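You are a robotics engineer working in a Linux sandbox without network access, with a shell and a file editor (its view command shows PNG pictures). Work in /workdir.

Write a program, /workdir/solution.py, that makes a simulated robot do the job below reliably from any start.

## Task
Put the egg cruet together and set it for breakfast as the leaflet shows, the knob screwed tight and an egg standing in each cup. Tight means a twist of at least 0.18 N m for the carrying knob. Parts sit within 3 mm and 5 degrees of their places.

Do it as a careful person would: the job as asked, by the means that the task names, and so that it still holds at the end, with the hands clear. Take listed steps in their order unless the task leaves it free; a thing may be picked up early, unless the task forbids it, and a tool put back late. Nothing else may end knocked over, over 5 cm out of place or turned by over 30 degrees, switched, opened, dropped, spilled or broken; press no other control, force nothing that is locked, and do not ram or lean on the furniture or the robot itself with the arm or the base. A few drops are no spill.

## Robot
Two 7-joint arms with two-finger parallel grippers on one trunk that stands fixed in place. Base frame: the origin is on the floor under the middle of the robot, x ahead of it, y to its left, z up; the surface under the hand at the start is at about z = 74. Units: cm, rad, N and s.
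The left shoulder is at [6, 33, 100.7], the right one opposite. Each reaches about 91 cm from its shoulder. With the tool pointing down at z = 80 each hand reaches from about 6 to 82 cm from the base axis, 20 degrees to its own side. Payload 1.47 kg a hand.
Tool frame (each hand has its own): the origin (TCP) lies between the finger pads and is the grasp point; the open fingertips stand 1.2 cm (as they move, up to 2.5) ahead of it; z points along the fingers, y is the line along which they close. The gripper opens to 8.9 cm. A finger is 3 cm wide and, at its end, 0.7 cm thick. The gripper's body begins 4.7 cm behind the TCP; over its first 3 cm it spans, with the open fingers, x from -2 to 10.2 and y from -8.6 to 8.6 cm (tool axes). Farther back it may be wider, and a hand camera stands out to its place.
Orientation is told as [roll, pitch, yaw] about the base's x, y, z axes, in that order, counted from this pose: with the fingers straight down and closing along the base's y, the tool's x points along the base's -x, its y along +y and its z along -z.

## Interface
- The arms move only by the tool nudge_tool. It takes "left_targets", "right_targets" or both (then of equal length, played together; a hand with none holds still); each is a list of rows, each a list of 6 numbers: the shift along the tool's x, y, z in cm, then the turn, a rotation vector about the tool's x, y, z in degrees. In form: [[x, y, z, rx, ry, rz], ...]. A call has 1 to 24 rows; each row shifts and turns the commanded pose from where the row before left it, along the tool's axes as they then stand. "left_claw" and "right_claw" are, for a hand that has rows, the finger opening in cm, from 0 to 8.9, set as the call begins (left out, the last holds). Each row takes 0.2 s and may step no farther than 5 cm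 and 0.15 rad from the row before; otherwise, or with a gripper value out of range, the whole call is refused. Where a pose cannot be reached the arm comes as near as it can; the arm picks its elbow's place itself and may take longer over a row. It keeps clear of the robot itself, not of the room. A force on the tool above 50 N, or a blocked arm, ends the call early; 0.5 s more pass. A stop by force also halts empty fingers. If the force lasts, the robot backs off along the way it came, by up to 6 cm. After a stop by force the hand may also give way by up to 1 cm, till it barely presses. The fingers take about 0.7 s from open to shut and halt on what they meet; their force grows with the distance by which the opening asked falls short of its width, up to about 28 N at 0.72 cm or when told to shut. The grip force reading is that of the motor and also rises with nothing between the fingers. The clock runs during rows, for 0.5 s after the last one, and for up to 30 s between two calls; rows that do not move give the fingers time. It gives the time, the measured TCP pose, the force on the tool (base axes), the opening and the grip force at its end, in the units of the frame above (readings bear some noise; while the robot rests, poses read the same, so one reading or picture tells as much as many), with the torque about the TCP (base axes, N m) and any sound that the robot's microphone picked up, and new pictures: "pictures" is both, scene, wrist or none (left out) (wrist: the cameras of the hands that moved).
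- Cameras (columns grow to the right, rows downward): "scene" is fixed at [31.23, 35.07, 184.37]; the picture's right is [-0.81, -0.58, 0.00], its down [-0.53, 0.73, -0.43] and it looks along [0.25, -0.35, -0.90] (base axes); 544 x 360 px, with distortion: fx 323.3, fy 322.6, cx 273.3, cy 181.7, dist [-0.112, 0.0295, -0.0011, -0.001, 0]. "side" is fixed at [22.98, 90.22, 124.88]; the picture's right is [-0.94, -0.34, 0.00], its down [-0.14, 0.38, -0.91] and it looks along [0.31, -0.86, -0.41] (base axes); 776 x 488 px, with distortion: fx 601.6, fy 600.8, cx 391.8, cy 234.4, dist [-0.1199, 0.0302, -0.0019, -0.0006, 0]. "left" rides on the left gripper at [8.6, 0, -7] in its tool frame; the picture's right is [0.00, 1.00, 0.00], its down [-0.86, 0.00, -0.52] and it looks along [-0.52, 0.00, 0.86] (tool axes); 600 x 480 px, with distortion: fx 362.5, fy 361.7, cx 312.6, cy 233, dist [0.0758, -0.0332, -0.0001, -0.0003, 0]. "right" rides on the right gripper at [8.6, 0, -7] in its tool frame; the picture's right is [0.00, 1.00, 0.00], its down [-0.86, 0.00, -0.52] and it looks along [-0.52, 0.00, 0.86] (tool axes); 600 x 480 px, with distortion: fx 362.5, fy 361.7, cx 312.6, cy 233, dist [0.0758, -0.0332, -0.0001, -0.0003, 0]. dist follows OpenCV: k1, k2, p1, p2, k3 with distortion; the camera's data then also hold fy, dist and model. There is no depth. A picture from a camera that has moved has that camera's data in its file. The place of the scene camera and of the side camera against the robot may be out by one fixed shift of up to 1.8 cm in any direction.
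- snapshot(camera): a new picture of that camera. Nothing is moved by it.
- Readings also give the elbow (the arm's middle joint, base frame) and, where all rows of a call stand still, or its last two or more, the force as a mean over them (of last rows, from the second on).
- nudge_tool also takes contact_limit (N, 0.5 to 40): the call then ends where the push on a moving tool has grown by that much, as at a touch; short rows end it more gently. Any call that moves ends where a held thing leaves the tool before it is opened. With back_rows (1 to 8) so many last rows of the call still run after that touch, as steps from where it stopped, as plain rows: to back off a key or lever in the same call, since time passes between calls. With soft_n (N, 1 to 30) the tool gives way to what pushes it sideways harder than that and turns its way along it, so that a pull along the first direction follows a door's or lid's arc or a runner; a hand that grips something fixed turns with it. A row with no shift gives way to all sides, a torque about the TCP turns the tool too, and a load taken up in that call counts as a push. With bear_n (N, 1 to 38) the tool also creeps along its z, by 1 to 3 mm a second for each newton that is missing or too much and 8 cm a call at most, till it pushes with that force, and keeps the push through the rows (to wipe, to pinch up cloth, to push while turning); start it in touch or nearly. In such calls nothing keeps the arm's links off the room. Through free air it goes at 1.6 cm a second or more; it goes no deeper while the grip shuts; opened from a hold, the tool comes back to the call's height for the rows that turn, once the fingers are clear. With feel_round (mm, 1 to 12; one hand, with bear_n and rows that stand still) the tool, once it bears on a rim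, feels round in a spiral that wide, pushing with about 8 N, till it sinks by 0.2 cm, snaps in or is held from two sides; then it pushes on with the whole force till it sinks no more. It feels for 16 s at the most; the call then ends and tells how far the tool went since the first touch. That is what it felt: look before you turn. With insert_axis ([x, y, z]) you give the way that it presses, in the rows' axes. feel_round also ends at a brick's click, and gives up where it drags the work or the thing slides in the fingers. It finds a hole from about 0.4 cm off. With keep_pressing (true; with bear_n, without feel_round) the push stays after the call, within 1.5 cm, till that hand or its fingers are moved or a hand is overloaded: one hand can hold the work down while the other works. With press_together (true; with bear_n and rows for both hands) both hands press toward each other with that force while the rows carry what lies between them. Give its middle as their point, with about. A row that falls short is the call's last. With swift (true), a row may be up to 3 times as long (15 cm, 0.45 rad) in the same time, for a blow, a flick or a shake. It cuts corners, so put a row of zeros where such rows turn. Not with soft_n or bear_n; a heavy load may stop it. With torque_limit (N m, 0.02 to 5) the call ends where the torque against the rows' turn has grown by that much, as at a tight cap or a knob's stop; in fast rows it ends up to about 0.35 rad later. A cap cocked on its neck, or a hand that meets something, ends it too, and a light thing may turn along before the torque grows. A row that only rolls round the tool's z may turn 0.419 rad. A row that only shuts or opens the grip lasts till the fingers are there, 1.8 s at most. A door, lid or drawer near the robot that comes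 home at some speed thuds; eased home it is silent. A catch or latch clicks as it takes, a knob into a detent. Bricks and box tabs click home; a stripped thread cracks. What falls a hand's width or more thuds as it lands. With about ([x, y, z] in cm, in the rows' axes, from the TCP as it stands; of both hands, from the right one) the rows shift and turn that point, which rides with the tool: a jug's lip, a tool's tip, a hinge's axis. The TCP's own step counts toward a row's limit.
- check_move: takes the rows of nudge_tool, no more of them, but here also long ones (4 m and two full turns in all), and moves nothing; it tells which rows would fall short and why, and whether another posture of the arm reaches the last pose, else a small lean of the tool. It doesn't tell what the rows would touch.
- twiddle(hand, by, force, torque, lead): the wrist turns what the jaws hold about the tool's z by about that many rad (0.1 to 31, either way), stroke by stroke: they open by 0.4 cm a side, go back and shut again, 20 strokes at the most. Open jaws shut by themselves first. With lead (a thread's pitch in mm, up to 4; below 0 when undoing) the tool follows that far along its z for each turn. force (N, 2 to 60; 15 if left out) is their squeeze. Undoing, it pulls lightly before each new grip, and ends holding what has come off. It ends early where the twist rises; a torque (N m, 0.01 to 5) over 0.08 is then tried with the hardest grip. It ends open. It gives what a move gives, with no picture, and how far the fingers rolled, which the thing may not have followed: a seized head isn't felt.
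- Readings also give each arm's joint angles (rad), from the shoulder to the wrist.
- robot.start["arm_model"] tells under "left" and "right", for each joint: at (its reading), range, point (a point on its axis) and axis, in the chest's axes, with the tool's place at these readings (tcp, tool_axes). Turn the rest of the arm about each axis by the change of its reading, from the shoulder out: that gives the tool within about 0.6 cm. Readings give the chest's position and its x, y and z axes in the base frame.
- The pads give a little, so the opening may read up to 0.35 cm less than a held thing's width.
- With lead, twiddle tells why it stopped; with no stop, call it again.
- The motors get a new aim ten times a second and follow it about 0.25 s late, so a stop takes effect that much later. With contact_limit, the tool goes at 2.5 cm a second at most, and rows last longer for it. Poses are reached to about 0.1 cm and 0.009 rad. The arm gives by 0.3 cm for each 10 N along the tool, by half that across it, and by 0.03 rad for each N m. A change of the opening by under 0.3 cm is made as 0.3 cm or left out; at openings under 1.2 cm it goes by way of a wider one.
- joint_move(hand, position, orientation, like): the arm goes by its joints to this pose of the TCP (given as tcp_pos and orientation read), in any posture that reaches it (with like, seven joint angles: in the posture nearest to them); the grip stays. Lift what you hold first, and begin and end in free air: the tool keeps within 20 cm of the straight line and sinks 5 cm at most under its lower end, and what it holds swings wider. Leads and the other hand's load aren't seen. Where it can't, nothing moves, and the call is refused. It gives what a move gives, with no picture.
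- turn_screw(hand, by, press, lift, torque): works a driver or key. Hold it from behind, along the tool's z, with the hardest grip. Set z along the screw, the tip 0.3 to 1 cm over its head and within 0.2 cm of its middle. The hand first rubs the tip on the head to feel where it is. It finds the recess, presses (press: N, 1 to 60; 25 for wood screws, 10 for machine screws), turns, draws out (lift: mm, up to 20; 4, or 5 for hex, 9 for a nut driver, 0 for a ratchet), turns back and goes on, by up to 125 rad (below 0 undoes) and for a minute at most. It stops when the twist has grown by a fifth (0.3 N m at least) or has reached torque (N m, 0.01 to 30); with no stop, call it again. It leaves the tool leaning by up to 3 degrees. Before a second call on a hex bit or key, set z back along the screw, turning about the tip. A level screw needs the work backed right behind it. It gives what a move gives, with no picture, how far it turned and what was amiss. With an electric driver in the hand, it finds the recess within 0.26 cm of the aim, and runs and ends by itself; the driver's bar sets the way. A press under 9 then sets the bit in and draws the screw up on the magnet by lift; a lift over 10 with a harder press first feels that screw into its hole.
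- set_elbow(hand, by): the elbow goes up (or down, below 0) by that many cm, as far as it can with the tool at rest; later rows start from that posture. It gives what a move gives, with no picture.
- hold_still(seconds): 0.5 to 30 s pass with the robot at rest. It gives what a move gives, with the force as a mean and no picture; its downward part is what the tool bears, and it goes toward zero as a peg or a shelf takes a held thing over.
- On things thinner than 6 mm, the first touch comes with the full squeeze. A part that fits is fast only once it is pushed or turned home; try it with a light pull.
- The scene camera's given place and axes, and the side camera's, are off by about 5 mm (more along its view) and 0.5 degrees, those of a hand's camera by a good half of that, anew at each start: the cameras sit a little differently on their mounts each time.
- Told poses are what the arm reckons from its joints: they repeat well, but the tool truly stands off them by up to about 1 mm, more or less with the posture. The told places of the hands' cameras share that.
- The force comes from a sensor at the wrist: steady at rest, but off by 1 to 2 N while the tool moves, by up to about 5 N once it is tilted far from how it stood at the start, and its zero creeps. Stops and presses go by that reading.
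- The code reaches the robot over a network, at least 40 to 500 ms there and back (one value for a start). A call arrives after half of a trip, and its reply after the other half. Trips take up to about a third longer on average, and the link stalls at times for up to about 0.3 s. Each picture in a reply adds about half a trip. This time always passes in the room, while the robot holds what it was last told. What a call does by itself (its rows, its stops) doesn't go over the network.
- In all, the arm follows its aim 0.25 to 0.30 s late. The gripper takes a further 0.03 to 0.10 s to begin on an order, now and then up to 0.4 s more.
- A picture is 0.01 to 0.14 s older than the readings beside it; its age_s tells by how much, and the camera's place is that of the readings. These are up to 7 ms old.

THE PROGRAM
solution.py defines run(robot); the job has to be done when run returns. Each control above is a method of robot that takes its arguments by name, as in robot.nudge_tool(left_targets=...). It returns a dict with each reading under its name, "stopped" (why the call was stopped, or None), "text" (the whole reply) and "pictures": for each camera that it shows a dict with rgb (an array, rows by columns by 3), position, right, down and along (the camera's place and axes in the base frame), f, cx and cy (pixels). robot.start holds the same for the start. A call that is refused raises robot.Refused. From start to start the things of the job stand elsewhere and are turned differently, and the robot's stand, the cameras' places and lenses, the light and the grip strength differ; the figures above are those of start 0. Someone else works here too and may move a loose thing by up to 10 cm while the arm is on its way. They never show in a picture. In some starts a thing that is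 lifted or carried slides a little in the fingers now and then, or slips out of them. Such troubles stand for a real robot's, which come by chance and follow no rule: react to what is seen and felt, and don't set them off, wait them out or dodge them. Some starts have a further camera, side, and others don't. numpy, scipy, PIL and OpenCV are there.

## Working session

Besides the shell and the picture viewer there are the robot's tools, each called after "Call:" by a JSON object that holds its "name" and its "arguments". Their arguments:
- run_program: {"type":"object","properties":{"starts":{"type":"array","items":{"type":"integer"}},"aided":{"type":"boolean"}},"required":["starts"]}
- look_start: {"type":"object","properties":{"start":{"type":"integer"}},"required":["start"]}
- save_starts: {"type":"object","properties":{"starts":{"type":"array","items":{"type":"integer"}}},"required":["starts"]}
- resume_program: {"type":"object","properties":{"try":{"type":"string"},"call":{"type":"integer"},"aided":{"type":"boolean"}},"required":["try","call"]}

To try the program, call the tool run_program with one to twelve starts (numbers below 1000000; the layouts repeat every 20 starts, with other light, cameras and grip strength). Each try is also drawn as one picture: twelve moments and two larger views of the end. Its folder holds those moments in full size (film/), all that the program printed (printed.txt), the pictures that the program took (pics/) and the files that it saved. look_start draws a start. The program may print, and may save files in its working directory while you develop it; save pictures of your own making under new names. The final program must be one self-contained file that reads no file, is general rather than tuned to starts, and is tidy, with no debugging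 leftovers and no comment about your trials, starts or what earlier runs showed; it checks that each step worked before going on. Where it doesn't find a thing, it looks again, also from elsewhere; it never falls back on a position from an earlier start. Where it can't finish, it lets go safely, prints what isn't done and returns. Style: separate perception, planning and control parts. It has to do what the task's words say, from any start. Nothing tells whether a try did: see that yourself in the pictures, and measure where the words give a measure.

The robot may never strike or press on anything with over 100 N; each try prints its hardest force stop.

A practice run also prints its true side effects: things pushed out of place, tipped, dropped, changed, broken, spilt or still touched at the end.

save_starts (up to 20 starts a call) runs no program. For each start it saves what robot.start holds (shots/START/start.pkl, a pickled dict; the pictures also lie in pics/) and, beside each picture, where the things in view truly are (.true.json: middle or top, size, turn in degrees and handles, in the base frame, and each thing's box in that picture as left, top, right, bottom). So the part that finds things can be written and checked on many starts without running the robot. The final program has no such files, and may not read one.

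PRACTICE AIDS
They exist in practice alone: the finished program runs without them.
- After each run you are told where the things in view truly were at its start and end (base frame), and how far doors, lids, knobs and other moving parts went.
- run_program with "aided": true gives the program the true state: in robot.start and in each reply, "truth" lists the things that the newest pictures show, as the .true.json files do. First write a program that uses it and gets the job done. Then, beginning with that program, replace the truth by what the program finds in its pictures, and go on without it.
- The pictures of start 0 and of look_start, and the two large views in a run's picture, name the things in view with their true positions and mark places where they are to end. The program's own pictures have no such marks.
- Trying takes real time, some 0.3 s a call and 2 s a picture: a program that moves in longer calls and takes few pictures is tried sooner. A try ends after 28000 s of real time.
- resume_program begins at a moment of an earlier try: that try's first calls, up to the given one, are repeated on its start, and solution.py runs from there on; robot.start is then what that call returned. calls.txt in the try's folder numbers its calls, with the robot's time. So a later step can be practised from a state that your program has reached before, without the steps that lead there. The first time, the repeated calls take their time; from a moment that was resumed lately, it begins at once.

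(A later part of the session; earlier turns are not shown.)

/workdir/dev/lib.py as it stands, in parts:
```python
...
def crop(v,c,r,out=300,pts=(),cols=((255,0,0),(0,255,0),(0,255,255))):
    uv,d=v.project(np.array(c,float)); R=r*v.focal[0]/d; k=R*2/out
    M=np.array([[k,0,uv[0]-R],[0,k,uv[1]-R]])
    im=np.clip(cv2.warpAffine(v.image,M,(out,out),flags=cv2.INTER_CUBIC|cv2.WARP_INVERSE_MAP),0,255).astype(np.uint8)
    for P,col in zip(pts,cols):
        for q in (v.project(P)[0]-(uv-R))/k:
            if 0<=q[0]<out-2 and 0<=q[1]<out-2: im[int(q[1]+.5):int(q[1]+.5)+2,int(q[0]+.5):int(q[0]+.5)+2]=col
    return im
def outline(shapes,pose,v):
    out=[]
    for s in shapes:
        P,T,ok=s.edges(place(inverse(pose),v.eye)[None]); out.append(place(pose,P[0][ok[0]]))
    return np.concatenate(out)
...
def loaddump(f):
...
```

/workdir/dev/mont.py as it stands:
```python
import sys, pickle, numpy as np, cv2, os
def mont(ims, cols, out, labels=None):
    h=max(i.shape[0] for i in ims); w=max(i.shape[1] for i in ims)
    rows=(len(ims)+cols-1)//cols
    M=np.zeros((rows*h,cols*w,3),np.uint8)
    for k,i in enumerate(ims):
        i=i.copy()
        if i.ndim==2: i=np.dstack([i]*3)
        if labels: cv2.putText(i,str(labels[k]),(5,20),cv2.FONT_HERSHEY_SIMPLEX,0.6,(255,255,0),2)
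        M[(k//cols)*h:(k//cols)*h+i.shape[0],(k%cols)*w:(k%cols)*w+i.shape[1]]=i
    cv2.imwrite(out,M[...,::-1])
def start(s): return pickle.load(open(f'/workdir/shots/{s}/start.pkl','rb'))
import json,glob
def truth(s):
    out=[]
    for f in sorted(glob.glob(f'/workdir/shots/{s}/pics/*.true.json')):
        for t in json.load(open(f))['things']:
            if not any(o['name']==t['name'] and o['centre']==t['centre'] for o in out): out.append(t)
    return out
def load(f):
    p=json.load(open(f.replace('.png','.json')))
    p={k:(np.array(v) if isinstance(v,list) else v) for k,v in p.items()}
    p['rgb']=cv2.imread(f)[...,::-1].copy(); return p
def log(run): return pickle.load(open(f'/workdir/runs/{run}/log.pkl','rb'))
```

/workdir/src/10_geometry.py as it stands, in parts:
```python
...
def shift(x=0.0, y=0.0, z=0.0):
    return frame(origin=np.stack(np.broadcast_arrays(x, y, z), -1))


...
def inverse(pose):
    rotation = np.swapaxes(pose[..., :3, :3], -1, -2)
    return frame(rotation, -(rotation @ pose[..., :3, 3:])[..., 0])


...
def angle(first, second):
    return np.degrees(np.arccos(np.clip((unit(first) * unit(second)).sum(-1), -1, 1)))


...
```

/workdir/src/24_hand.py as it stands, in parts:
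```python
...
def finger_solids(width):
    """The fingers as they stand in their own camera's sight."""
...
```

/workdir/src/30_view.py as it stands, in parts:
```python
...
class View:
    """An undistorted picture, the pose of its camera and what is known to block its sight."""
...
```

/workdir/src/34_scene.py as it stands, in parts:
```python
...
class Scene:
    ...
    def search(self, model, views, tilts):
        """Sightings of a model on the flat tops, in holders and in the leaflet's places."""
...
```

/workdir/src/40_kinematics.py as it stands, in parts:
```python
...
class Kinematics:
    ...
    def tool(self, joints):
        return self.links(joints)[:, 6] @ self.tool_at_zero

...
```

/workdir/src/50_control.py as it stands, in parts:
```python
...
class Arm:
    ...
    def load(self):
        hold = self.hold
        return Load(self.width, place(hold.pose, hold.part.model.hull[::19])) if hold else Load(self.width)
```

View /workdir/tmp/a.png

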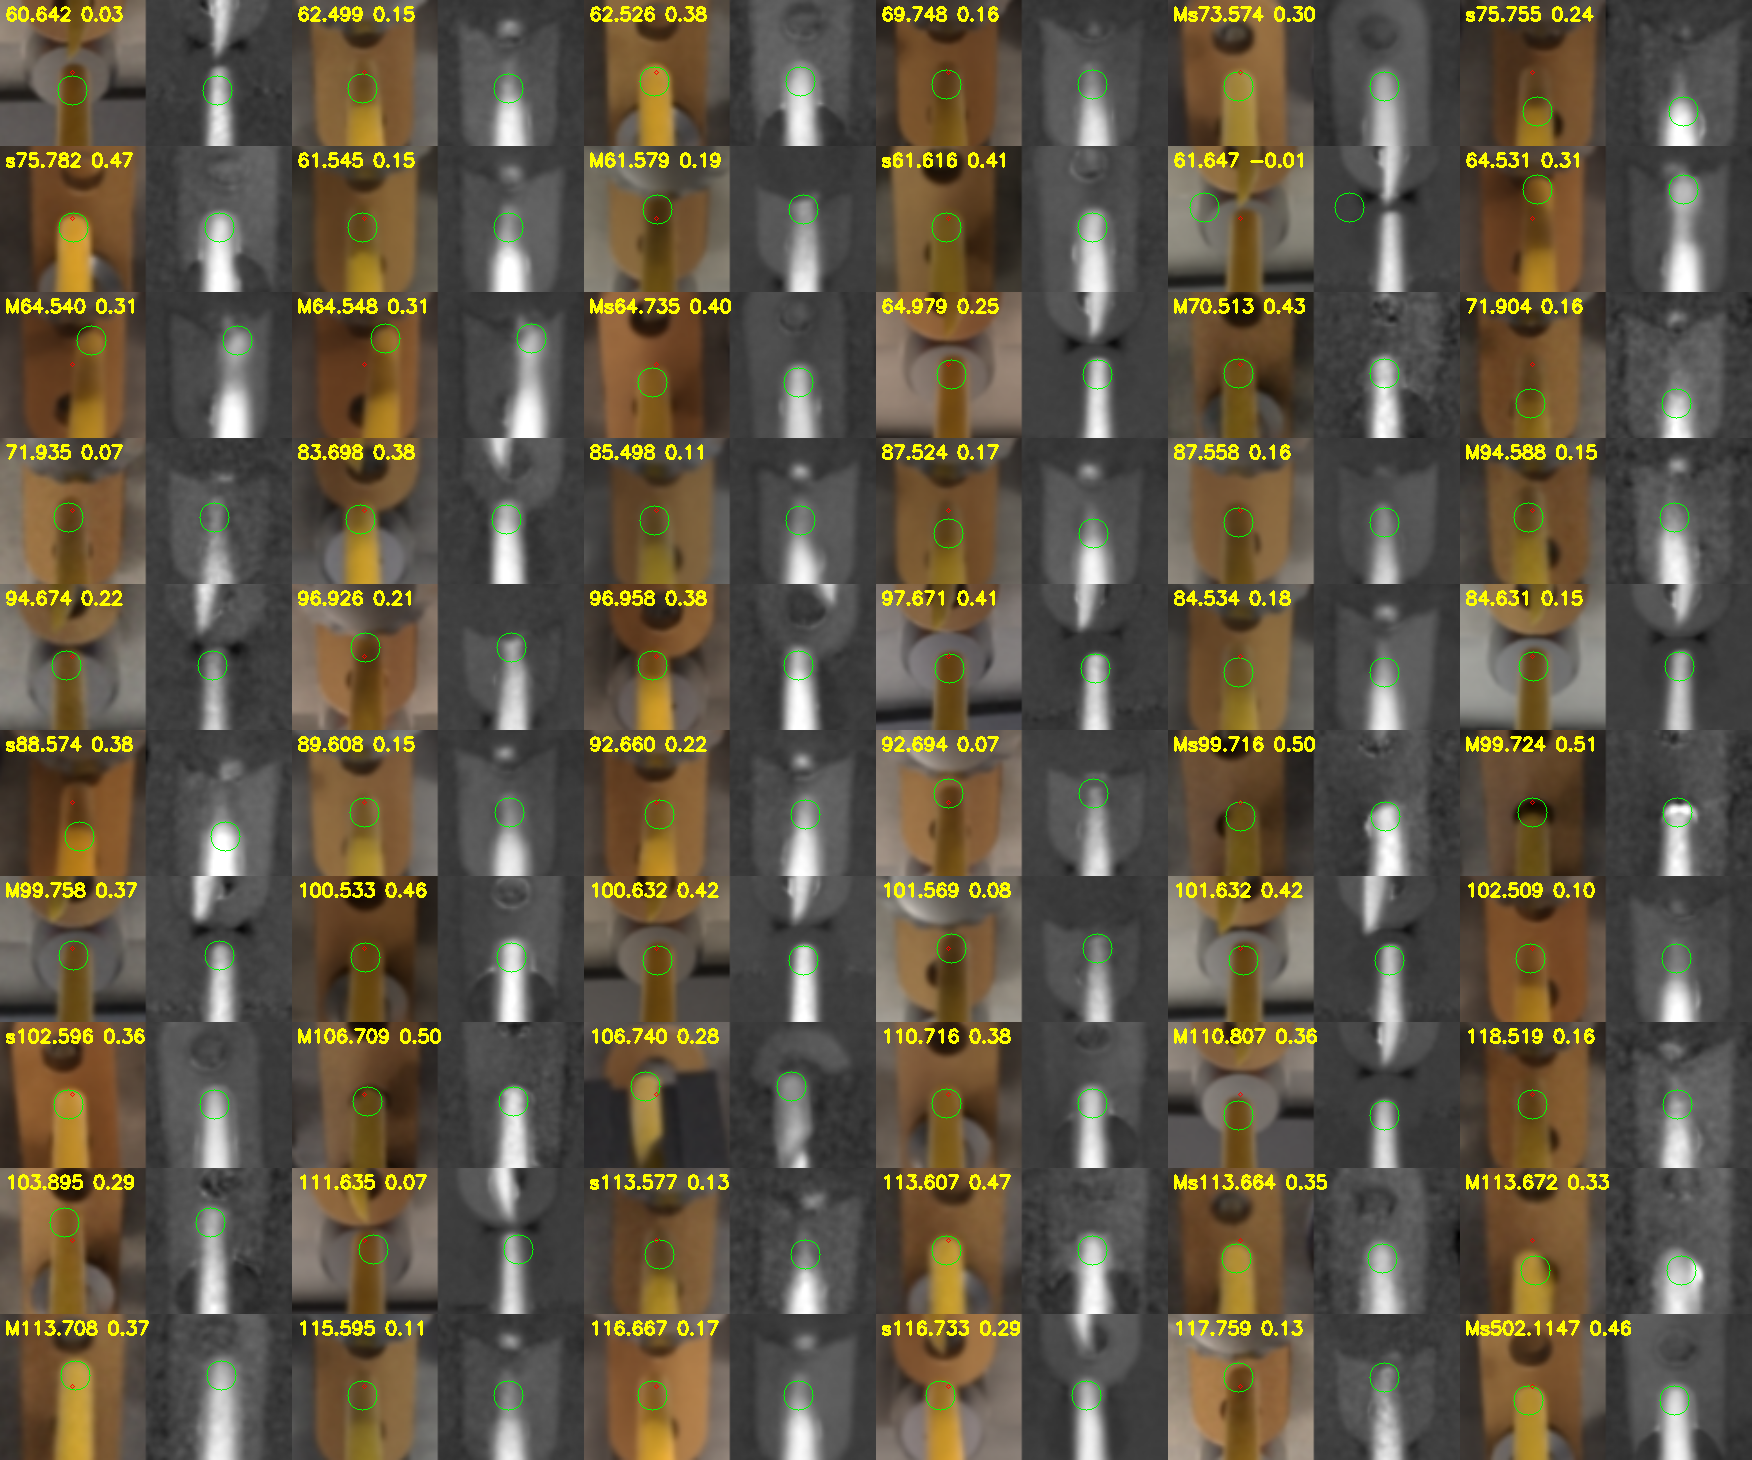

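```bash
cd /workdir/dev; grep calib ../runs/031_start126/log.txt; cat > t76.py <<'E'
from lib import *
import os
names=sorted((os.path.basename(f)[:-4] for f in glob.glob('../runs/029_start126/pics/*.png') if 'scene' not in f and 'side' not in f),key=lambda n:int(n.split('_')[0]))
print(len(names), names[-1])
sel=[n for n in names if 100<=int(n.split('_')[0])<=330][:60]
mont([cv2.resize(load(f'../runs/029_start126/pics/{n}.png')['rgb'],(190,152),interpolation=cv2.INTER_AREA) for n in sel],10,'../tmp/a.png',[s.split('_')[0]+s.split('_')[1][0] for s in sel])
sel=names[-100:-8]
mont([cv2.resize(load(f'../runs/029_start126/pics/{n}.png')['rgb'],(160,128),interpolation=cv2.INTER_AREA) for n in sel],12,'../tmp/b.png',[s.split('_')[0]+s.split('_')[1][0] for s in sel])
E
python t76.py
```

```text
[26 42 1] calib left 6 [-0.2  -0.13 -0.32] [ 0.1  -0.04 -0.13] [63.39  7.72 75.71] [ 0.03 -0.01 -0.01]
[59 93 2] calib right 6 [-0.2  -0.11 -0.35] [-0.22 -0.07  0.2 ] [63.31  7.46 75.67] [-0.04  0.04  0.06]
252 1281_left
```

View /workdir/tmp/a.png

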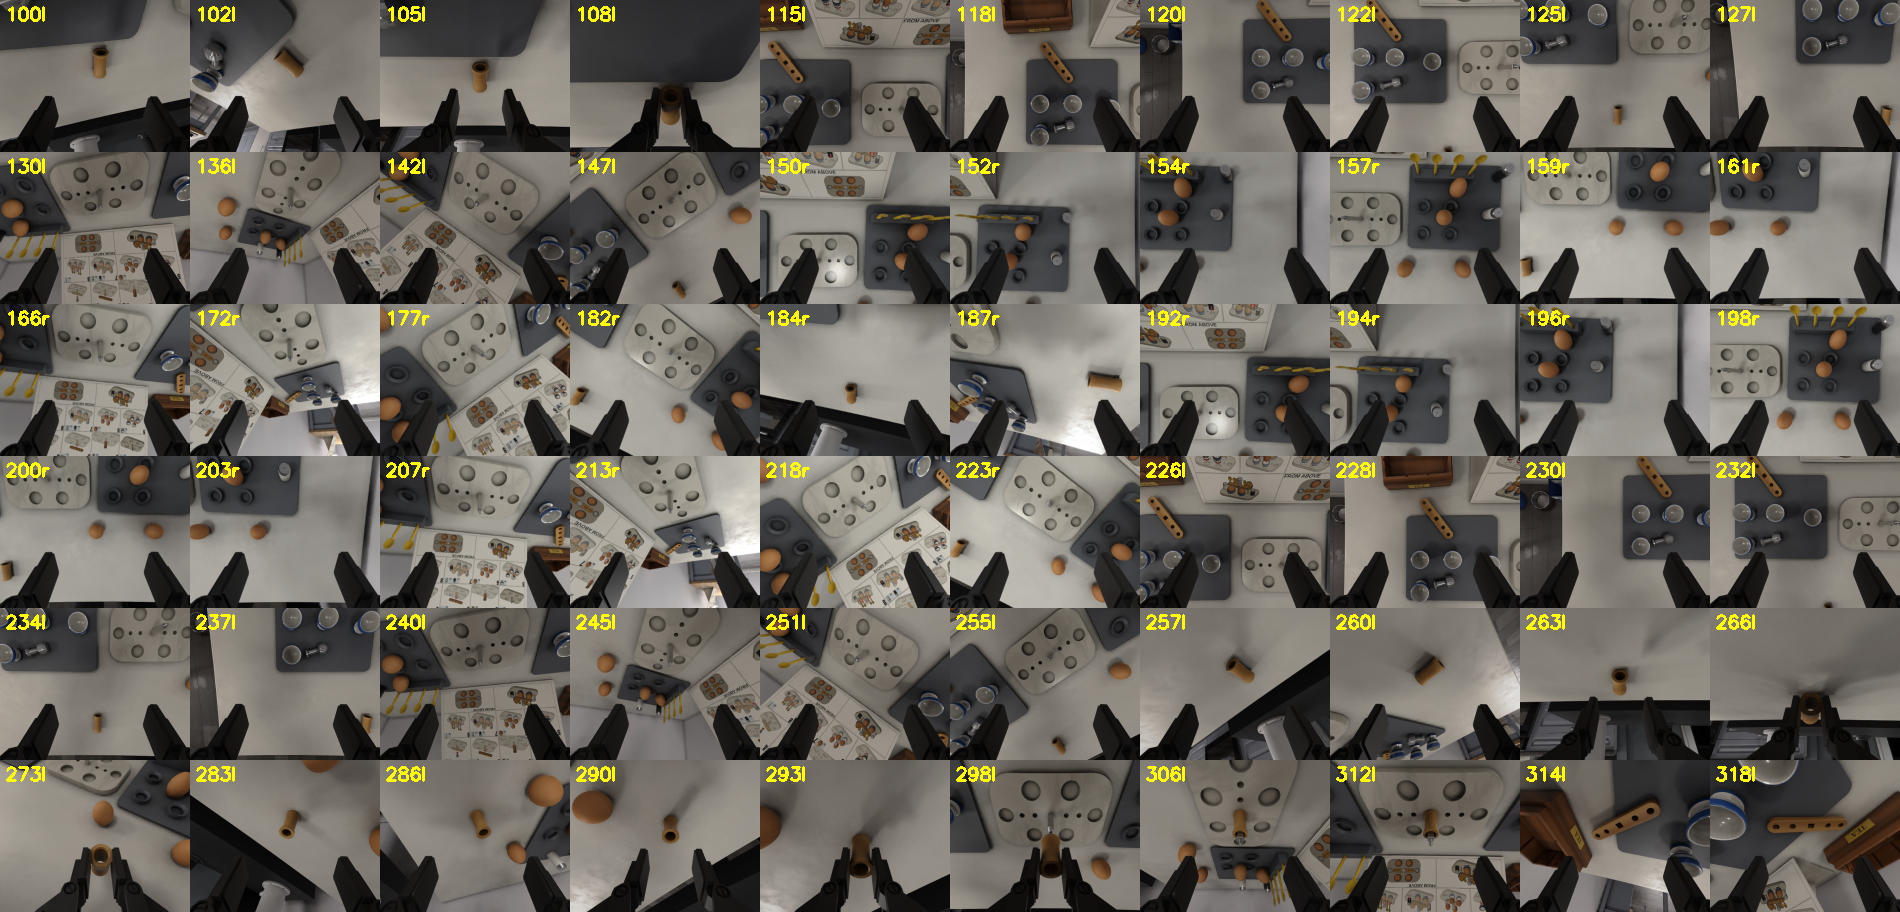

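View /workdir/tmp/b.png

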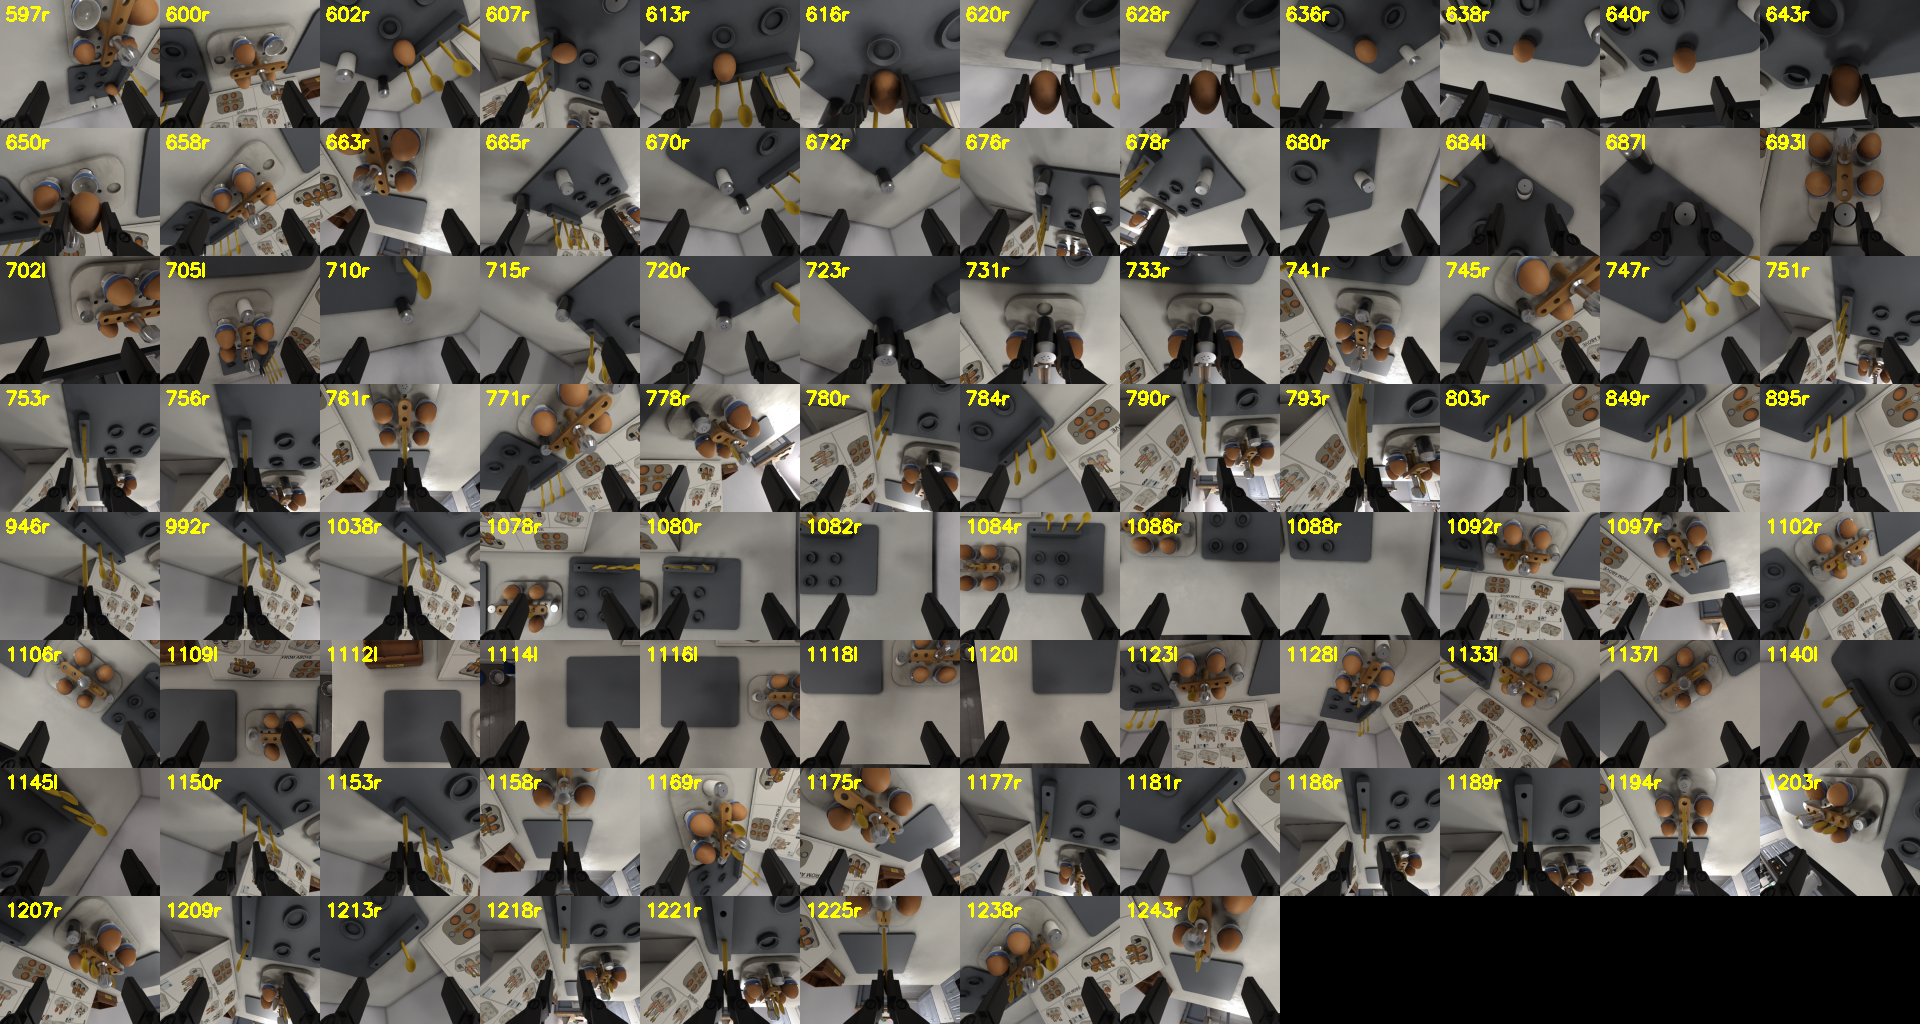

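```bash
cd /workdir/dev; cat > t77.py <<'E'
from lib import *
ref={}
for f in sorted(glob.glob('../runs/031_start126/d*_aim.pkl')):
    views,sc,part,d=loaddump(f); v=views[0]
    hand='left' if np.linalg.norm((inverse(v.told)@v.pose)[:3,3]-[-0.2,-0.13,-0.32])<0.025 else 'right'
    ref[hand]=(inverse(v.told)@v.pose, v.told[:3,3]-v._pic['position'])
print({k:v[1] for k,v in ref.items()})
ims=[];labs=[]
for n in ('790_right','793_right','803_right','849_right','895_right','946_right','992_right','1038_right'):
    v=View(load(f'../runs/029_start126/pics/{n}.png'),*ref['right']); tool=v.told@inverse(CAMERA); v.hand=finger_solids(0.45).at(tool)
    hs=[h for h in sc.holders if h.model is SPOON]; h=min(hs,key=lambda h:np.linalg.norm((h.pose-tool)[:2,3]))
    want=shift(z=h.rise if n>'800' or n<'2' else 0)@h.pose
    f=fit(RACK,sc.rack,[v],NOTHING,SHIFTED,reaches=(8,5,3,2))
    print(n,(tool-h.pose)[:3,3],'tilt %.0f'%angle(tool[:3,2],-Z),'rack',(f.pose-sc.rack)[:3,3],'%.2f'%f.outline)
    ims.append(crop(v,want[:3,3]+Z*0,4,400,[outline(SPOON.shapes,want,v),outline(RACK.shapes,f.pose,v)])); labs.append(n)
mont([np.clip(255*(i/255)**0.7,0,255).astype(np.uint8) for i in ims],4,'../tmp/a.png',labs)
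E
python t77.py; cd ..; grep -h "plan spoon [1-4]" runs/02[2-7]_*/log.txt runs/031*/log.txt | grep -v "@t" | sed 's/.*plan spoon//' | python -c "
import sys,re,numpy as np
c=[]
for l in sys.stdin:
    m=re.search(r':([\d.]+)\+([\d.]+)\+([\d.]+)',l)
    if m:
        g,p,q=map(float,m.groups()); r=np.array([g+p,q]); c.append(5+(r+2*np.maximum(r-4,0)).sum())
print(len(c),np.percentile(c,[50,75,90,95,100]), np.sort(c)[-12:].round(1))"; grep -c "plan spoon.*@t0" runs/02[2-7]_*/log.txt runs/031*/log.txt | grep -v ":0"
```

```text
{'left': array([0., 0., 0.]), 'right': array([0.08 , 0.265, 0.032])}
790_right [-0.215  0.879 16.379] tilt 30 rack [ 0.077  0.008 -0.008] 0.51
793_right [-0.122 -0.757 11.212] tilt 30 rack [ 0.064 -0.013 -0.03 ] 0.36
803_right [-0.403  0.438 16.966] tilt 30 rack [0.049 0.075 0.045] 0.62
849_right [-0.423  0.399 16.907] tilt 30 rack [0.058 0.069 0.04 ] 0.63
895_right [-0.39   0.455 16.94 ] tilt 30 rack [0.072 0.086 0.053] 0.63
946_right [-0.463 -0.465 16.892] tilt 30 rack [ 0.048  0.069 -0.037] 0.71
992_right [-0.413 -0.462 16.93 ] tilt 30 rack [ 0.069  0.063 -0.027] 0.72
1038_right [-0.375 -0.419 16.891] tilt 30 rack [ 0.071  0.092 -0.027] 0.72
152 [ 7.3    9.125 10.38  12.78  19.   ] [11.4 11.5 11.6 12.6 13.  13.3 14.2 14.5 15.8 18.1 18.2 19. ]
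runs/023_start64/log.txt:2
runs/027_start103/log.txt:6
runs/031_start126/log.txt:3
runs/031_start137/log.txt:2
```

View /workdir/tmp/a.png

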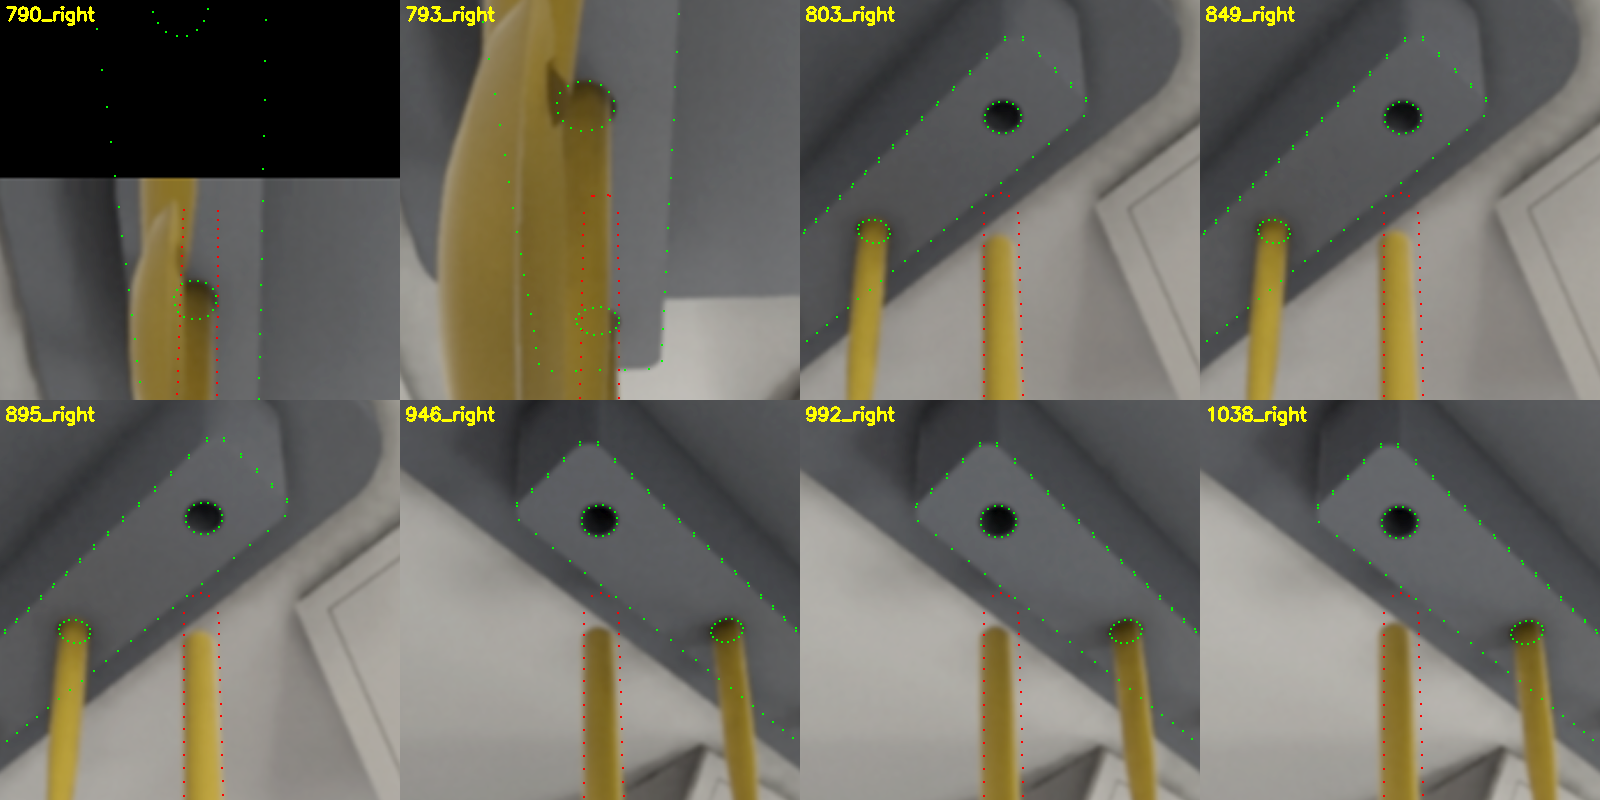

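```bash
cd /workdir; ls; ls src bak | head -80; wc -l src/*.py; diff -r bak/src_c9b src | head -120
```

```text
bak
dev
pics
runs
shots
solution.py
src
start0
tmp
bak:
solution_029.py
src_c4a
src_c4b
src_c5a
src_c6a
src_c6b
src_c6c
src_c7a
src_c7b
src_c8a
src_c8b
src_c9a
src_c9b

src:
00_head.py
10_geometry.py
20_shapes.py
22_models.py
24_hand.py
26_leaflet.py
30_view.py
32_fit.py
34_scene.py
36_held.py
40_kinematics.py
42_routes.py
44_grips.py
46_transfers.py
50_control.py
52_arms.py
54_lookout.py
56_handler.py
60_job.py
    14 src/00_head.py
   170 src/10_geometry.py
    94 src/20_shapes.py
   175 src/22_models.py
    43 src/24_hand.py
    55 src/26_leaflet.py
   117 src/30_view.py
   194 src/32_fit.py
   309 src/34_scene.py
    84 src/36_held.py
   114 src/40_kinematics.py
    88 src/42_routes.py
    99 src/44_grips.py
   264 src/46_transfers.py
   123 src/50_control.py
    70 src/52_arms.py
   106 src/54_lookout.py
   259 src/56_handler.py
   139 src/60_job.py
  2517 total
diff -r bak/src_c9b/10_geometry.py src/10_geometry.py
58a59,63
> def slid(pose, toward):
>     """The pose after only the level shift and the turn about its z that lead toward another one."""
>     return shift(*(toward - pose)[:2, 3]) @ pose @ turn(Z, np.degrees(rotation_between(pose, toward)[2]))
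> 
> 
diff -r bak/src_c9b/34_scene.py src/34_scene.py
64,65c64
<             yaw = np.degrees(rotation_between(self.base, found.pose)[2])
<             pose = shift(*(found.pose - self.base)[:2, 3]) @ self.base @ turn(Z, yaw)
---
>             pose = slid(self.base, found.pose)
71c70
<         """The exact pose of a place, which the views tell from the thing that it is in."""
---
>         """The exact pose of a place, which the views tell from the thing that it is in; that thing sits level."""
82c81,82
<         found = fit(host.model, part.pose, views, self.obstacles(part), NUDGED, reaches=(5, 3, 2))
---
>         level = slid(host.pose, host.model.aligned(part.pose, host.pose))
>         found = fit(host.model, level, views, self.obstacles(part), NUDGED, reaches=(5, 3, 2))
84,85c84,85
<         pose = found.pose if found.outline > SURE and found.sight > 0.1 else part.pose
<         return host.model.aligned(pose, host.pose) @ inverse(host.pose) @ target.pose
---
>         pose = found.pose if found.outline > SURE and found.sight > 0.1 else level
>         return pose @ inverse(host.pose) @ target.pose
```

```bash
cd /workdir; grep -n "class Transfer" -A75 src/*.py | head -160; grep -n "TAPS" src/*.py
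```

```text
src/46_transfers.py:16:class Transfer:
src/46_transfers.py-17-    """One move of a part by one hand; with no target, the part is only to be brought out into the open."""
src/46_transfers.py-18-    body: Kinematics
src/46_transfers.py-19-    grip: Grip
src/46_transfers.py-20-    source: Place
src/46_transfers.py-21-    pick: Reach
src/46_transfers.py-22-    target: Place = None
src/46_transfers.py-23-    put: Reach = None
src/46_transfers.py-24-
src/46_transfers.py-25-    @property
src/46_transfers.py-26-    def strain(self):
src/46_transfers.py-27-        return self.grip.cost + self.pick.cost
src/46_transfers.py-28-
src/46_transfers.py-29-    @property
src/46_transfers.py-30-    def cost(self):
src/46_transfers.py-31-        """Hard reaches count extra, so that two easy moves go before a hard one; a fetch has more moves to follow."""
src/46_transfers.py-32-        reaches = np.array([self.strain, self.put.cost if self.put else 2 * TRANSFER_COST])
src/46_transfers.py-33-        return TRANSFER_COST + (reaches + 2 * np.maximum(reaches - 4, 0)).sum()
src/46_transfers.py-34-
src/46_transfers.py-35-
src/46_transfers.py-36-def tightness(gaps, floor):
src/46_transfers.py-37-    """A cost for a hand's gaps to other things and to the tops."""
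src/46_transfers.py-38-    return 4 * ramp(-gaps, -1.2, -0.1) ** 2 + ramp(-floor, -0.35, -0.08)
src/46_transfers.py-39-
src/46_transfers.py-40-
src/46_transfers.py-41-class Planner:
src/46_transfers.py-42-    """Finds a string of transfers, with stops in between to change grip or hand, that brings a part to a goal."""
src/46_transfers.py-43-
src/46_transfers.py-44-    def __init__(self, scene, bodies, part, grips=None):
src/46_transfers.py-45-        self.scene, self.bodies, self.part, self.model = scene, bodies, part, part.model
src/46_transfers.py-46-        cups = [cup for cup in scene.parts if part.model is EGG and cup.model is CUP and scene.seat_of(CUP, cup.pose)]
src/46_transfers.py-47-        self.flats = sum((CUP.solids.at(cup.pose) for cup in cups), scene.flats().widened(0.35))
src/46_transfers.py-48-        self.obstacles = scene.obstacles(part, *cups)
src/46_transfers.py-49-        self.grips = grips or GRIPS[part.model]
src/46_transfers.py-50-        self.known = {}
src/46_transfers.py-51-
src/46_transfers.py-52-    def hand_gaps(self, tools, widths, ways, rise, least=0.1):
src/46_transfers.py-53-        """The hand's least gap to other things on its way in and out, and its gap to the tops."""
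src/46_transfers.py-54-        spheres = place(tools, hand_centres(widths))
src/46_transfers.py-55-        closed = place(tools, hand_centres(widths - LEAST_PLAY))
src/46_transfers.py-56-        floor = np.minimum(self.flats.clearance(spheres, HAND_RADII), self.flats.clearance(closed, HAND_RADII))
src/46_transfers.py-57-        gaps = np.where(floor > least - 0.02, 1.5, least)
src/46_transfers.py-58-        for back, up in ((0, 0), (0.25, 0), (0.6, 0), (1, 0), (0, 1.5), (0, 3), (0, 0.7 * rise), (0, rise)):
src/46_transfers.py-59-            rows = gaps > least
src/46_transfers.py-60-            shifted = spheres[rows] + (up * Z + back * ways[rows])[:, None]
src/46_transfers.py-61-            gaps[rows] = np.minimum(gaps[rows], self.obstacles.clearance(shifted, HAND_RADII, 1.5))
src/46_transfers.py-62-        return gaps, floor
src/46_transfers.py-63-
src/46_transfers.py-64-    def snag_costs(self, tools):
src/46_transfers.py-65-        """A cost for putting the fingers just where they have failed before."""
src/46_transfers.py-66-        costs = np.zeros(len(tools))
src/46_transfers.py-67-        for snag in self.scene.snags:
src/46_transfers.py-68-            way = inverse(snag) @ tools
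src/46_transfers.py-69-            near = np.linalg.norm(way[:, :3, 3], axis=1) < 0.8
src/46_transfers.py-70-            costs += 2.5 * (near & (way[:, 2, 2] > 0.98) & (way[:, 1, 1] ** 2 > 0.95))
src/46_transfers.py-71-        return costs
src/46_transfers.py-72-
src/46_transfers.py-73-    def jam_costs(self, pose, tools, samples):
src/46_transfers.py-74-        """A cost for skewed grips on the bar that can't swing it square, since it would run into something."""
src/46_transfers.py-75-        squared = tools @ inverse(rough_grips(BAR, samples * [1, 1, 0, 1, 1, 1])[0])
src/46_transfers.py-76-        rim = lattice((-1.2, 1.2), span(6.4, 1.6), (0.5,))
src/46_transfers.py-77-        gaps = (self.scene.flats() + self.obstacles).clearance(place(np.vstack([squared, [pose]]), rim), 0 * rim[:, 0])
src/46_transfers.py-78-        return 8 * ramp(min(gaps[-1], 0) - gaps[:-1], 0.05, 0.35)
src/46_transfers.py-79-
src/46_transfers.py-80-    def arm_costs(self, body, tools, ways, rise):
src/46_transfers.py-81-        """Postures for the tool poses, with a cost that is infinite where the arm can't work there."""
src/46_transfers.py-82-        joints, fine = body.solve(tools, wall=self.scene.wall)
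src/46_transfers.py-83-        costs, rival = body.awkwardness(joints), resting_arm(body.other, self.scene)
src/46_transfers.py-84-        solids = self.flats + self.obstacles + rival
src/46_transfers.py-85-        for ends in (tools, frame(origin=ways) @ tools, shift(z=rise) @ tools):
src/46_transfers.py-86-            postures, reached = body.solve(ends, joints)
src/46_transfers.py-87-            gaps = solids.clearance(body.spheres(body.links(postures)), ARM_SPHERES[:, 4])
src/46_transfers.py-88-            fine &= reached & (gaps > 1.0) & (np.abs(postures - joints).max(1) < 0.9)
src/46_transfers.py-89-            costs = np.maximum(costs, body.awkwardness(postures) + ramp(-gaps, -3, -1))
src/46_transfers.py-90-        fine &= rival.clearance(*Load(FULL_OPENING).spheres(shift(z=rise) @ tools)) > 2
src/46_transfers.py-91-        return joints, np.where(fine, costs, np.inf)
src/56_handler.py:2:TAPS = np.vstack([0 * X] + [radius * turn(Z, np.arange(0, 360, step))[:, :3, 0]
src/56_handler.py:204:        for offset in TAPS:
```

```bash
cd /workdir; sed -n 1,15p src/46_transfers.py; sed -n 91,264p src/46_transfers.py
```

```text
BACK_OFF, LEAST_PLAY, TRANSFER_COST = 6.0, 0.7, 5.0
SKIM, OVER_BAR = 0.5, 10.0  # how far a fallen spoon is raised to draw it along, and to have it clear of the cruet
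RANDOM = np.random.default_rng(0)


@dataclass
class Reach:
    """How a hand stands at a place: the tool's pose, the arm's joints, and the way from there out into free air."""
    cost: float
    tool: np.ndarray
    joints: np.ndarray
    way: np.ndarray


@dataclass
        return joints, np.where(fine, costs, np.inf)

    def reaches(self, station):
        """The best reach at the station for each arm and grip that have one."""
        if station in self.known:
            return self.known[station]
        usable = [k for k, grip in enumerate(self.grips) if grip.exact or not station.name]
        numbers = np.tile(usable, len(self.model.twins))
        tools = products(station.pose @ self.model.twins, [self.grips[k].tool for k in usable])
        tilts, slopes = angle(tools[:, :3, 2], -Z), np.abs(tools[:, 2, 1])
        keep = (tilts < 80) & (slopes < 0.62)
        numbers, tools, costs = numbers[keep], tools[keep], (0.6 * (tilts / 45) ** 2 + 3 * slopes)[keep]
        widths = np.array([self.grips[k].width + LEAST_PLAY for k in numbers])
        ways = -BACK_OFF * tools[:, :3, 2]
        gaps, floor = self.hand_gaps(tools, widths, ways, station.rise)
        costs += tightness(gaps, floor) + self.snag_costs(tools)
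        best = self.known[station] = {}
        for body in self.bodies:
            rows = np.flatnonzero((gaps > 0.1) & body.may_reach(tools))
            joints, extras = self.arm_costs(body, tools[rows], ways[rows], station.rise) if len(rows) else ((), ())
            for row, posture, extra in zip(rows, joints, extras):
                key, cost = (body, numbers[row]), costs[row] + extra
                if cost < (best[key].cost if key in best else np.inf):
                    best[key] = Reach(cost, tools[row], posture, ways[row])
        return best

    def opening(self, grip, reach, station):
        """The opening that leaves most room both to the part and to its neighbours."""
        plays = np.array([2.4, 1.8, 1.2, LEAST_PLAY])
        widths, tools = grip.width + grip.extra + plays, np.tile(reach.tool, (len(plays), 1, 1))
        gaps, _ = self.hand_gaps(tools, widths, np.tile(reach.way, (len(plays), 1)), station.rise)
        return widths[np.minimum(gaps, plays / 2).argmax()]

    def transfer(self, source, target):
        """The best single move between two stations, as a list that is empty if there is none."""
        picks = self.reaches(source)
        puts = self.reaches(target) if picks else {}
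        options = [Transfer(key[0], self.grips[key[1]], source, picks[key], target, puts[key])
                   for key in picks if key in puts]
        return sorted(options, key=lambda option: option.cost)[:1]

    def rough_reaches(self, body, source, samples):
        """Costs and reaches for rough grips; the last number of each turns the way out from backward to upward.

        A hand that just fails to fit gets a high but finite cost, which tells a search where to go on.
        """
        tools, extras, costs = rough_grips(self.model, samples[:, :6])
        tools = source.pose @ tools
        upward = unit(Z - tools[:, :3, 1] * tools[:, 2:3, 1])
        ways = BACK_OFF * unit(samples[:, 6:] * upward - (1 - samples[:, 6:]) * tools[:, :3, 2])
        rows = np.flatnonzero((angle(tools[:, :3, 2], -Z) < 65) & body.may_reach(tools) & (costs < 20))
        gaps, floor = self.hand_gaps(tools[rows], SHANKS[self.model][3] + extras[rows] + LEAST_PLAY, ways[rows],
                                     source.rise, -0.8)
        overlap = -np.minimum([gaps, floor], 0).sum(0)
        costs[rows] += tightness(gaps, floor) + self.snag_costs(tools[rows]) \
            + 20 * (np.minimum(gaps, floor) < 0.1) + 20 * overlap
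        if self.model is BAR and len(rows):
            costs[rows] += self.jam_costs(source.pose, tools[rows], samples[rows, :6])
        rows = rows[costs[rows].argsort()[:400]]
        joints, strains = self.arm_costs(body, tools[rows], ways[rows], source.rise) if len(rows) else ((), ())
        options = [(Reach(costs[row] + strain, tools[row], posture, ways[row]), extras[row], samples[row])
                   for row, posture, strain in zip(rows, joints, strains) if np.isfinite(strain)]
        return sorted(options, key=lambda option: option[0].cost)

    def fetch(self, source):
        """A move that gets a part out of a tight corner by a rough grip, as a list that is empty if there is none.

        The grip is found by a random search that closes in on the best ones.
        """
        _, first, last, width = SHANKS[self.model]
        limits = np.array([(first, last), (-180, 180), (-25, 25), (-180, 180), (-1.2, 1.2), (0.1, 1.2), (0, 1)])
        steps, options = np.array([0.5, 8, 6, 8, 0.4, 0.2, 0.3]), []
        for body in self.bodies:
            best = self.rough_reaches(body, source, RANDOM.uniform(*limits.T, (20000, 7)))[:30]
            for scale in (1, 1, 0.6, 0.6, 0.3) if best else ():
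                samples = np.repeat([sample for *_, sample in best], 30, 0)
                samples = np.clip(samples + scale * steps * RANDOM.normal(size=samples.shape), *limits.T)
                best = sorted(best + self.rough_reaches(body, source, samples), key=lambda option: option[0].cost)[:30]
            options += [Transfer(body, Grip(inverse(source.pose) @ reach.tool, width, 0.0, False, extra), source, reach)
                        for reach, extra, _ in best[:1] if reach.cost < 20]
        return sorted(options, key=lambda option: option.cost)[:1]

    def way_aside(self, tool, load):
        """The shortest level shift that brings a held part out from under what overhangs it, or else the best one."""
        def gap(aside):
            path = np.vstack([np.outer(np.linspace(0, 1, 25), aside) + SKIM * Z,
                              aside + np.outer(np.arange(SKIM, OVER_BAR, 0.4), Z)])
            return self.obstacles.clearance(*load.spheres(frame(origin=path) @ tool)).min()

        enough, best = min(self.obstacles.clearance(*load.spheres(tool[None]))[0] - 0.1, -0.3), 0 * X
        for length in (3, 6, 9):
            if gap(best) < enough:
                best = max([best, *length * turn(Z, np.arange(0, 360, 15))[:, :3, 0]], key=gap)
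        return best

    def free_spots(self):
        """Level, roomy spots before the base: toward the left, in the middle and toward the right."""
        middle = self.scene.base[:3, 3]
        spots = middle + lattice(np.arange(-27, 9, 1.5), span(39, 1.5))
        spots[:, 2] = self.scene.ground(spots)
        ring = 4.5 * turn(Z, span(180, 45))[:, :3, 0]
        level = np.all([self.scene.ground(spots + way) == spots[:, 2] for way in ring], 0)
        spots = spots[level & (spots[:, 2] < middle[2] - 0.3)]
        room = np.minimum(self.obstacles.distances(spots + 1.5 * Z).min(0), 9)
        return [spots[(room - 0.15 * np.linalg.norm(spots - (middle[0] - 15, y, middle[2]), axis=1)).argmax()]
                for y in (middle[1] + 14, middle[1] / 2, middle[1] - 14)]

    def stops(self, tilts=()):
        """Stations where the part can wait: standing ones, and lying ones at its usual tilt or at the given tilts."""
        spots = [shift(*spot) for spot in self.free_spots()]
        standing = [holder for holder in self.scene.holders
                    if holder.model is self.model and self.scene.vacant(holder, self.part)]
        if self.model is SPOON:
            spots = [shift(z=0.15) @ spot for spot in spots]
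            standing = [replace(holder, pose=holder.pose @ turn(Z, spin))
                        for holder in standing for spin in (0, 45, 90, 135)]
        if self.model.stands:
            standing = [Place(self.model, spot) for spot in spots]
        lying = self.model.resting(tilts or (self.model.rests[self.model.turned],), 45)
        return standing, [Place(self.model, pose) for pose in products(spots, lying)]

    def plan(self, source, goal):
        """The cheapest string of transfers that is found, or an empty one; an unscrewed knob is first set aside."""
        def total(string):
            return sum(step.cost for step in string) if string else np.inf

        best, (standing, lying) = self.transfer(source, goal), self.stops()
        if source.name == "knob":
            return [Transfer(step.body, step.grip, source, step.pick) for step in best]
        for stops in ([[stop] for stop in standing], [[stop] for stop in lying],
                      [[first, second] for first in lying + standing for second in standing]):
            if stops and total(best) > (len(stops[0]) + 1) * (TRANSFER_COST + 2.5):
                for waits in stops:
                    string = []
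                    for leg in zip([source] + waits, waits + [goal]):
                        string = (step := self.transfer(*leg)) and string + step
                        if not string:
                            break
                    best = min(best, string, key=total)
        strain = best[0].strain if best else np.inf
        if not source.name and not source.in_rack and (not best or strain > 6 and not self.part.fetched):
            best = [step for step in self.fetch(source) if step.strain < strain - 3] or best
        return best


def viewpoints(scene, body, joints, part, count=2):
    """Tool poses and postures from which a hand's camera has a part well in sight, and what they cost together."""
    leans = np.concatenate([np.eye(4)[None], products(turn(Z, np.arange(0, 360, 45)), turn(Y, (20, 40)))])
    spots = products(products(leans, FINGERS_DOWN @ turn(Z, np.arange(0, 360, 45))), shift(z=(-11, -15, -20)))
    tools, blockers = shift(*part.centre) @ spots, scene.obstacles(part)
    solids = scene.flats() + scene.obstacles() + resting_arm(body.other, scene)
    tools = tools[body.may_reach(tools) & (solids.clearance(*Load(FULL_OPENING).spheres(tools)) > 2.5)]
    if not len(tools):
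        return [], np.inf
    postures, fine = body.solve(tools, wall=scene.wall)
    fine &= solids.clearance(body.spheres(body.links(postures)), ARM_SPHERES[:, 4]) > 2.5
    rays = place(tools, CAMERA[:3, 3]) - part.centre
    points = place(part.pose, part.model.hull[::len(part.model.hull) // 40])
    blockers = blockers[blockers.distances(part.centre)[:, 0] < 14]
    hidden = np.array([blockers.block(points, part.centre + ray).mean() for ray in rays])
    costs = np.where(fine, 0.7 * body.awkwardness(postures) + 4 * hidden + np.abs(angle(rays, Z) - 42) / 25
                     + 0.15 * (np.linalg.norm(rays, axis=1) - 20), np.inf)
    chosen, total = [], 0
    for _ in range(count):
        ranks = costs + 0.1 * np.abs(postures - joints).sum(1)
        best = ranks.argmin()
        if np.isfinite(costs[best]):
            chosen.append((tools[best], postures[best]))
        total, joints = total + costs[best], postures[best]
        costs += 4 * (1 - np.sin(np.radians(angle(rays * [1, 1, 0], rays[best] * [1, 1, 0])))) \
            + 3 * ramp(-angle(rays, rays[best]), -50, -20)
    return chosen, total
```

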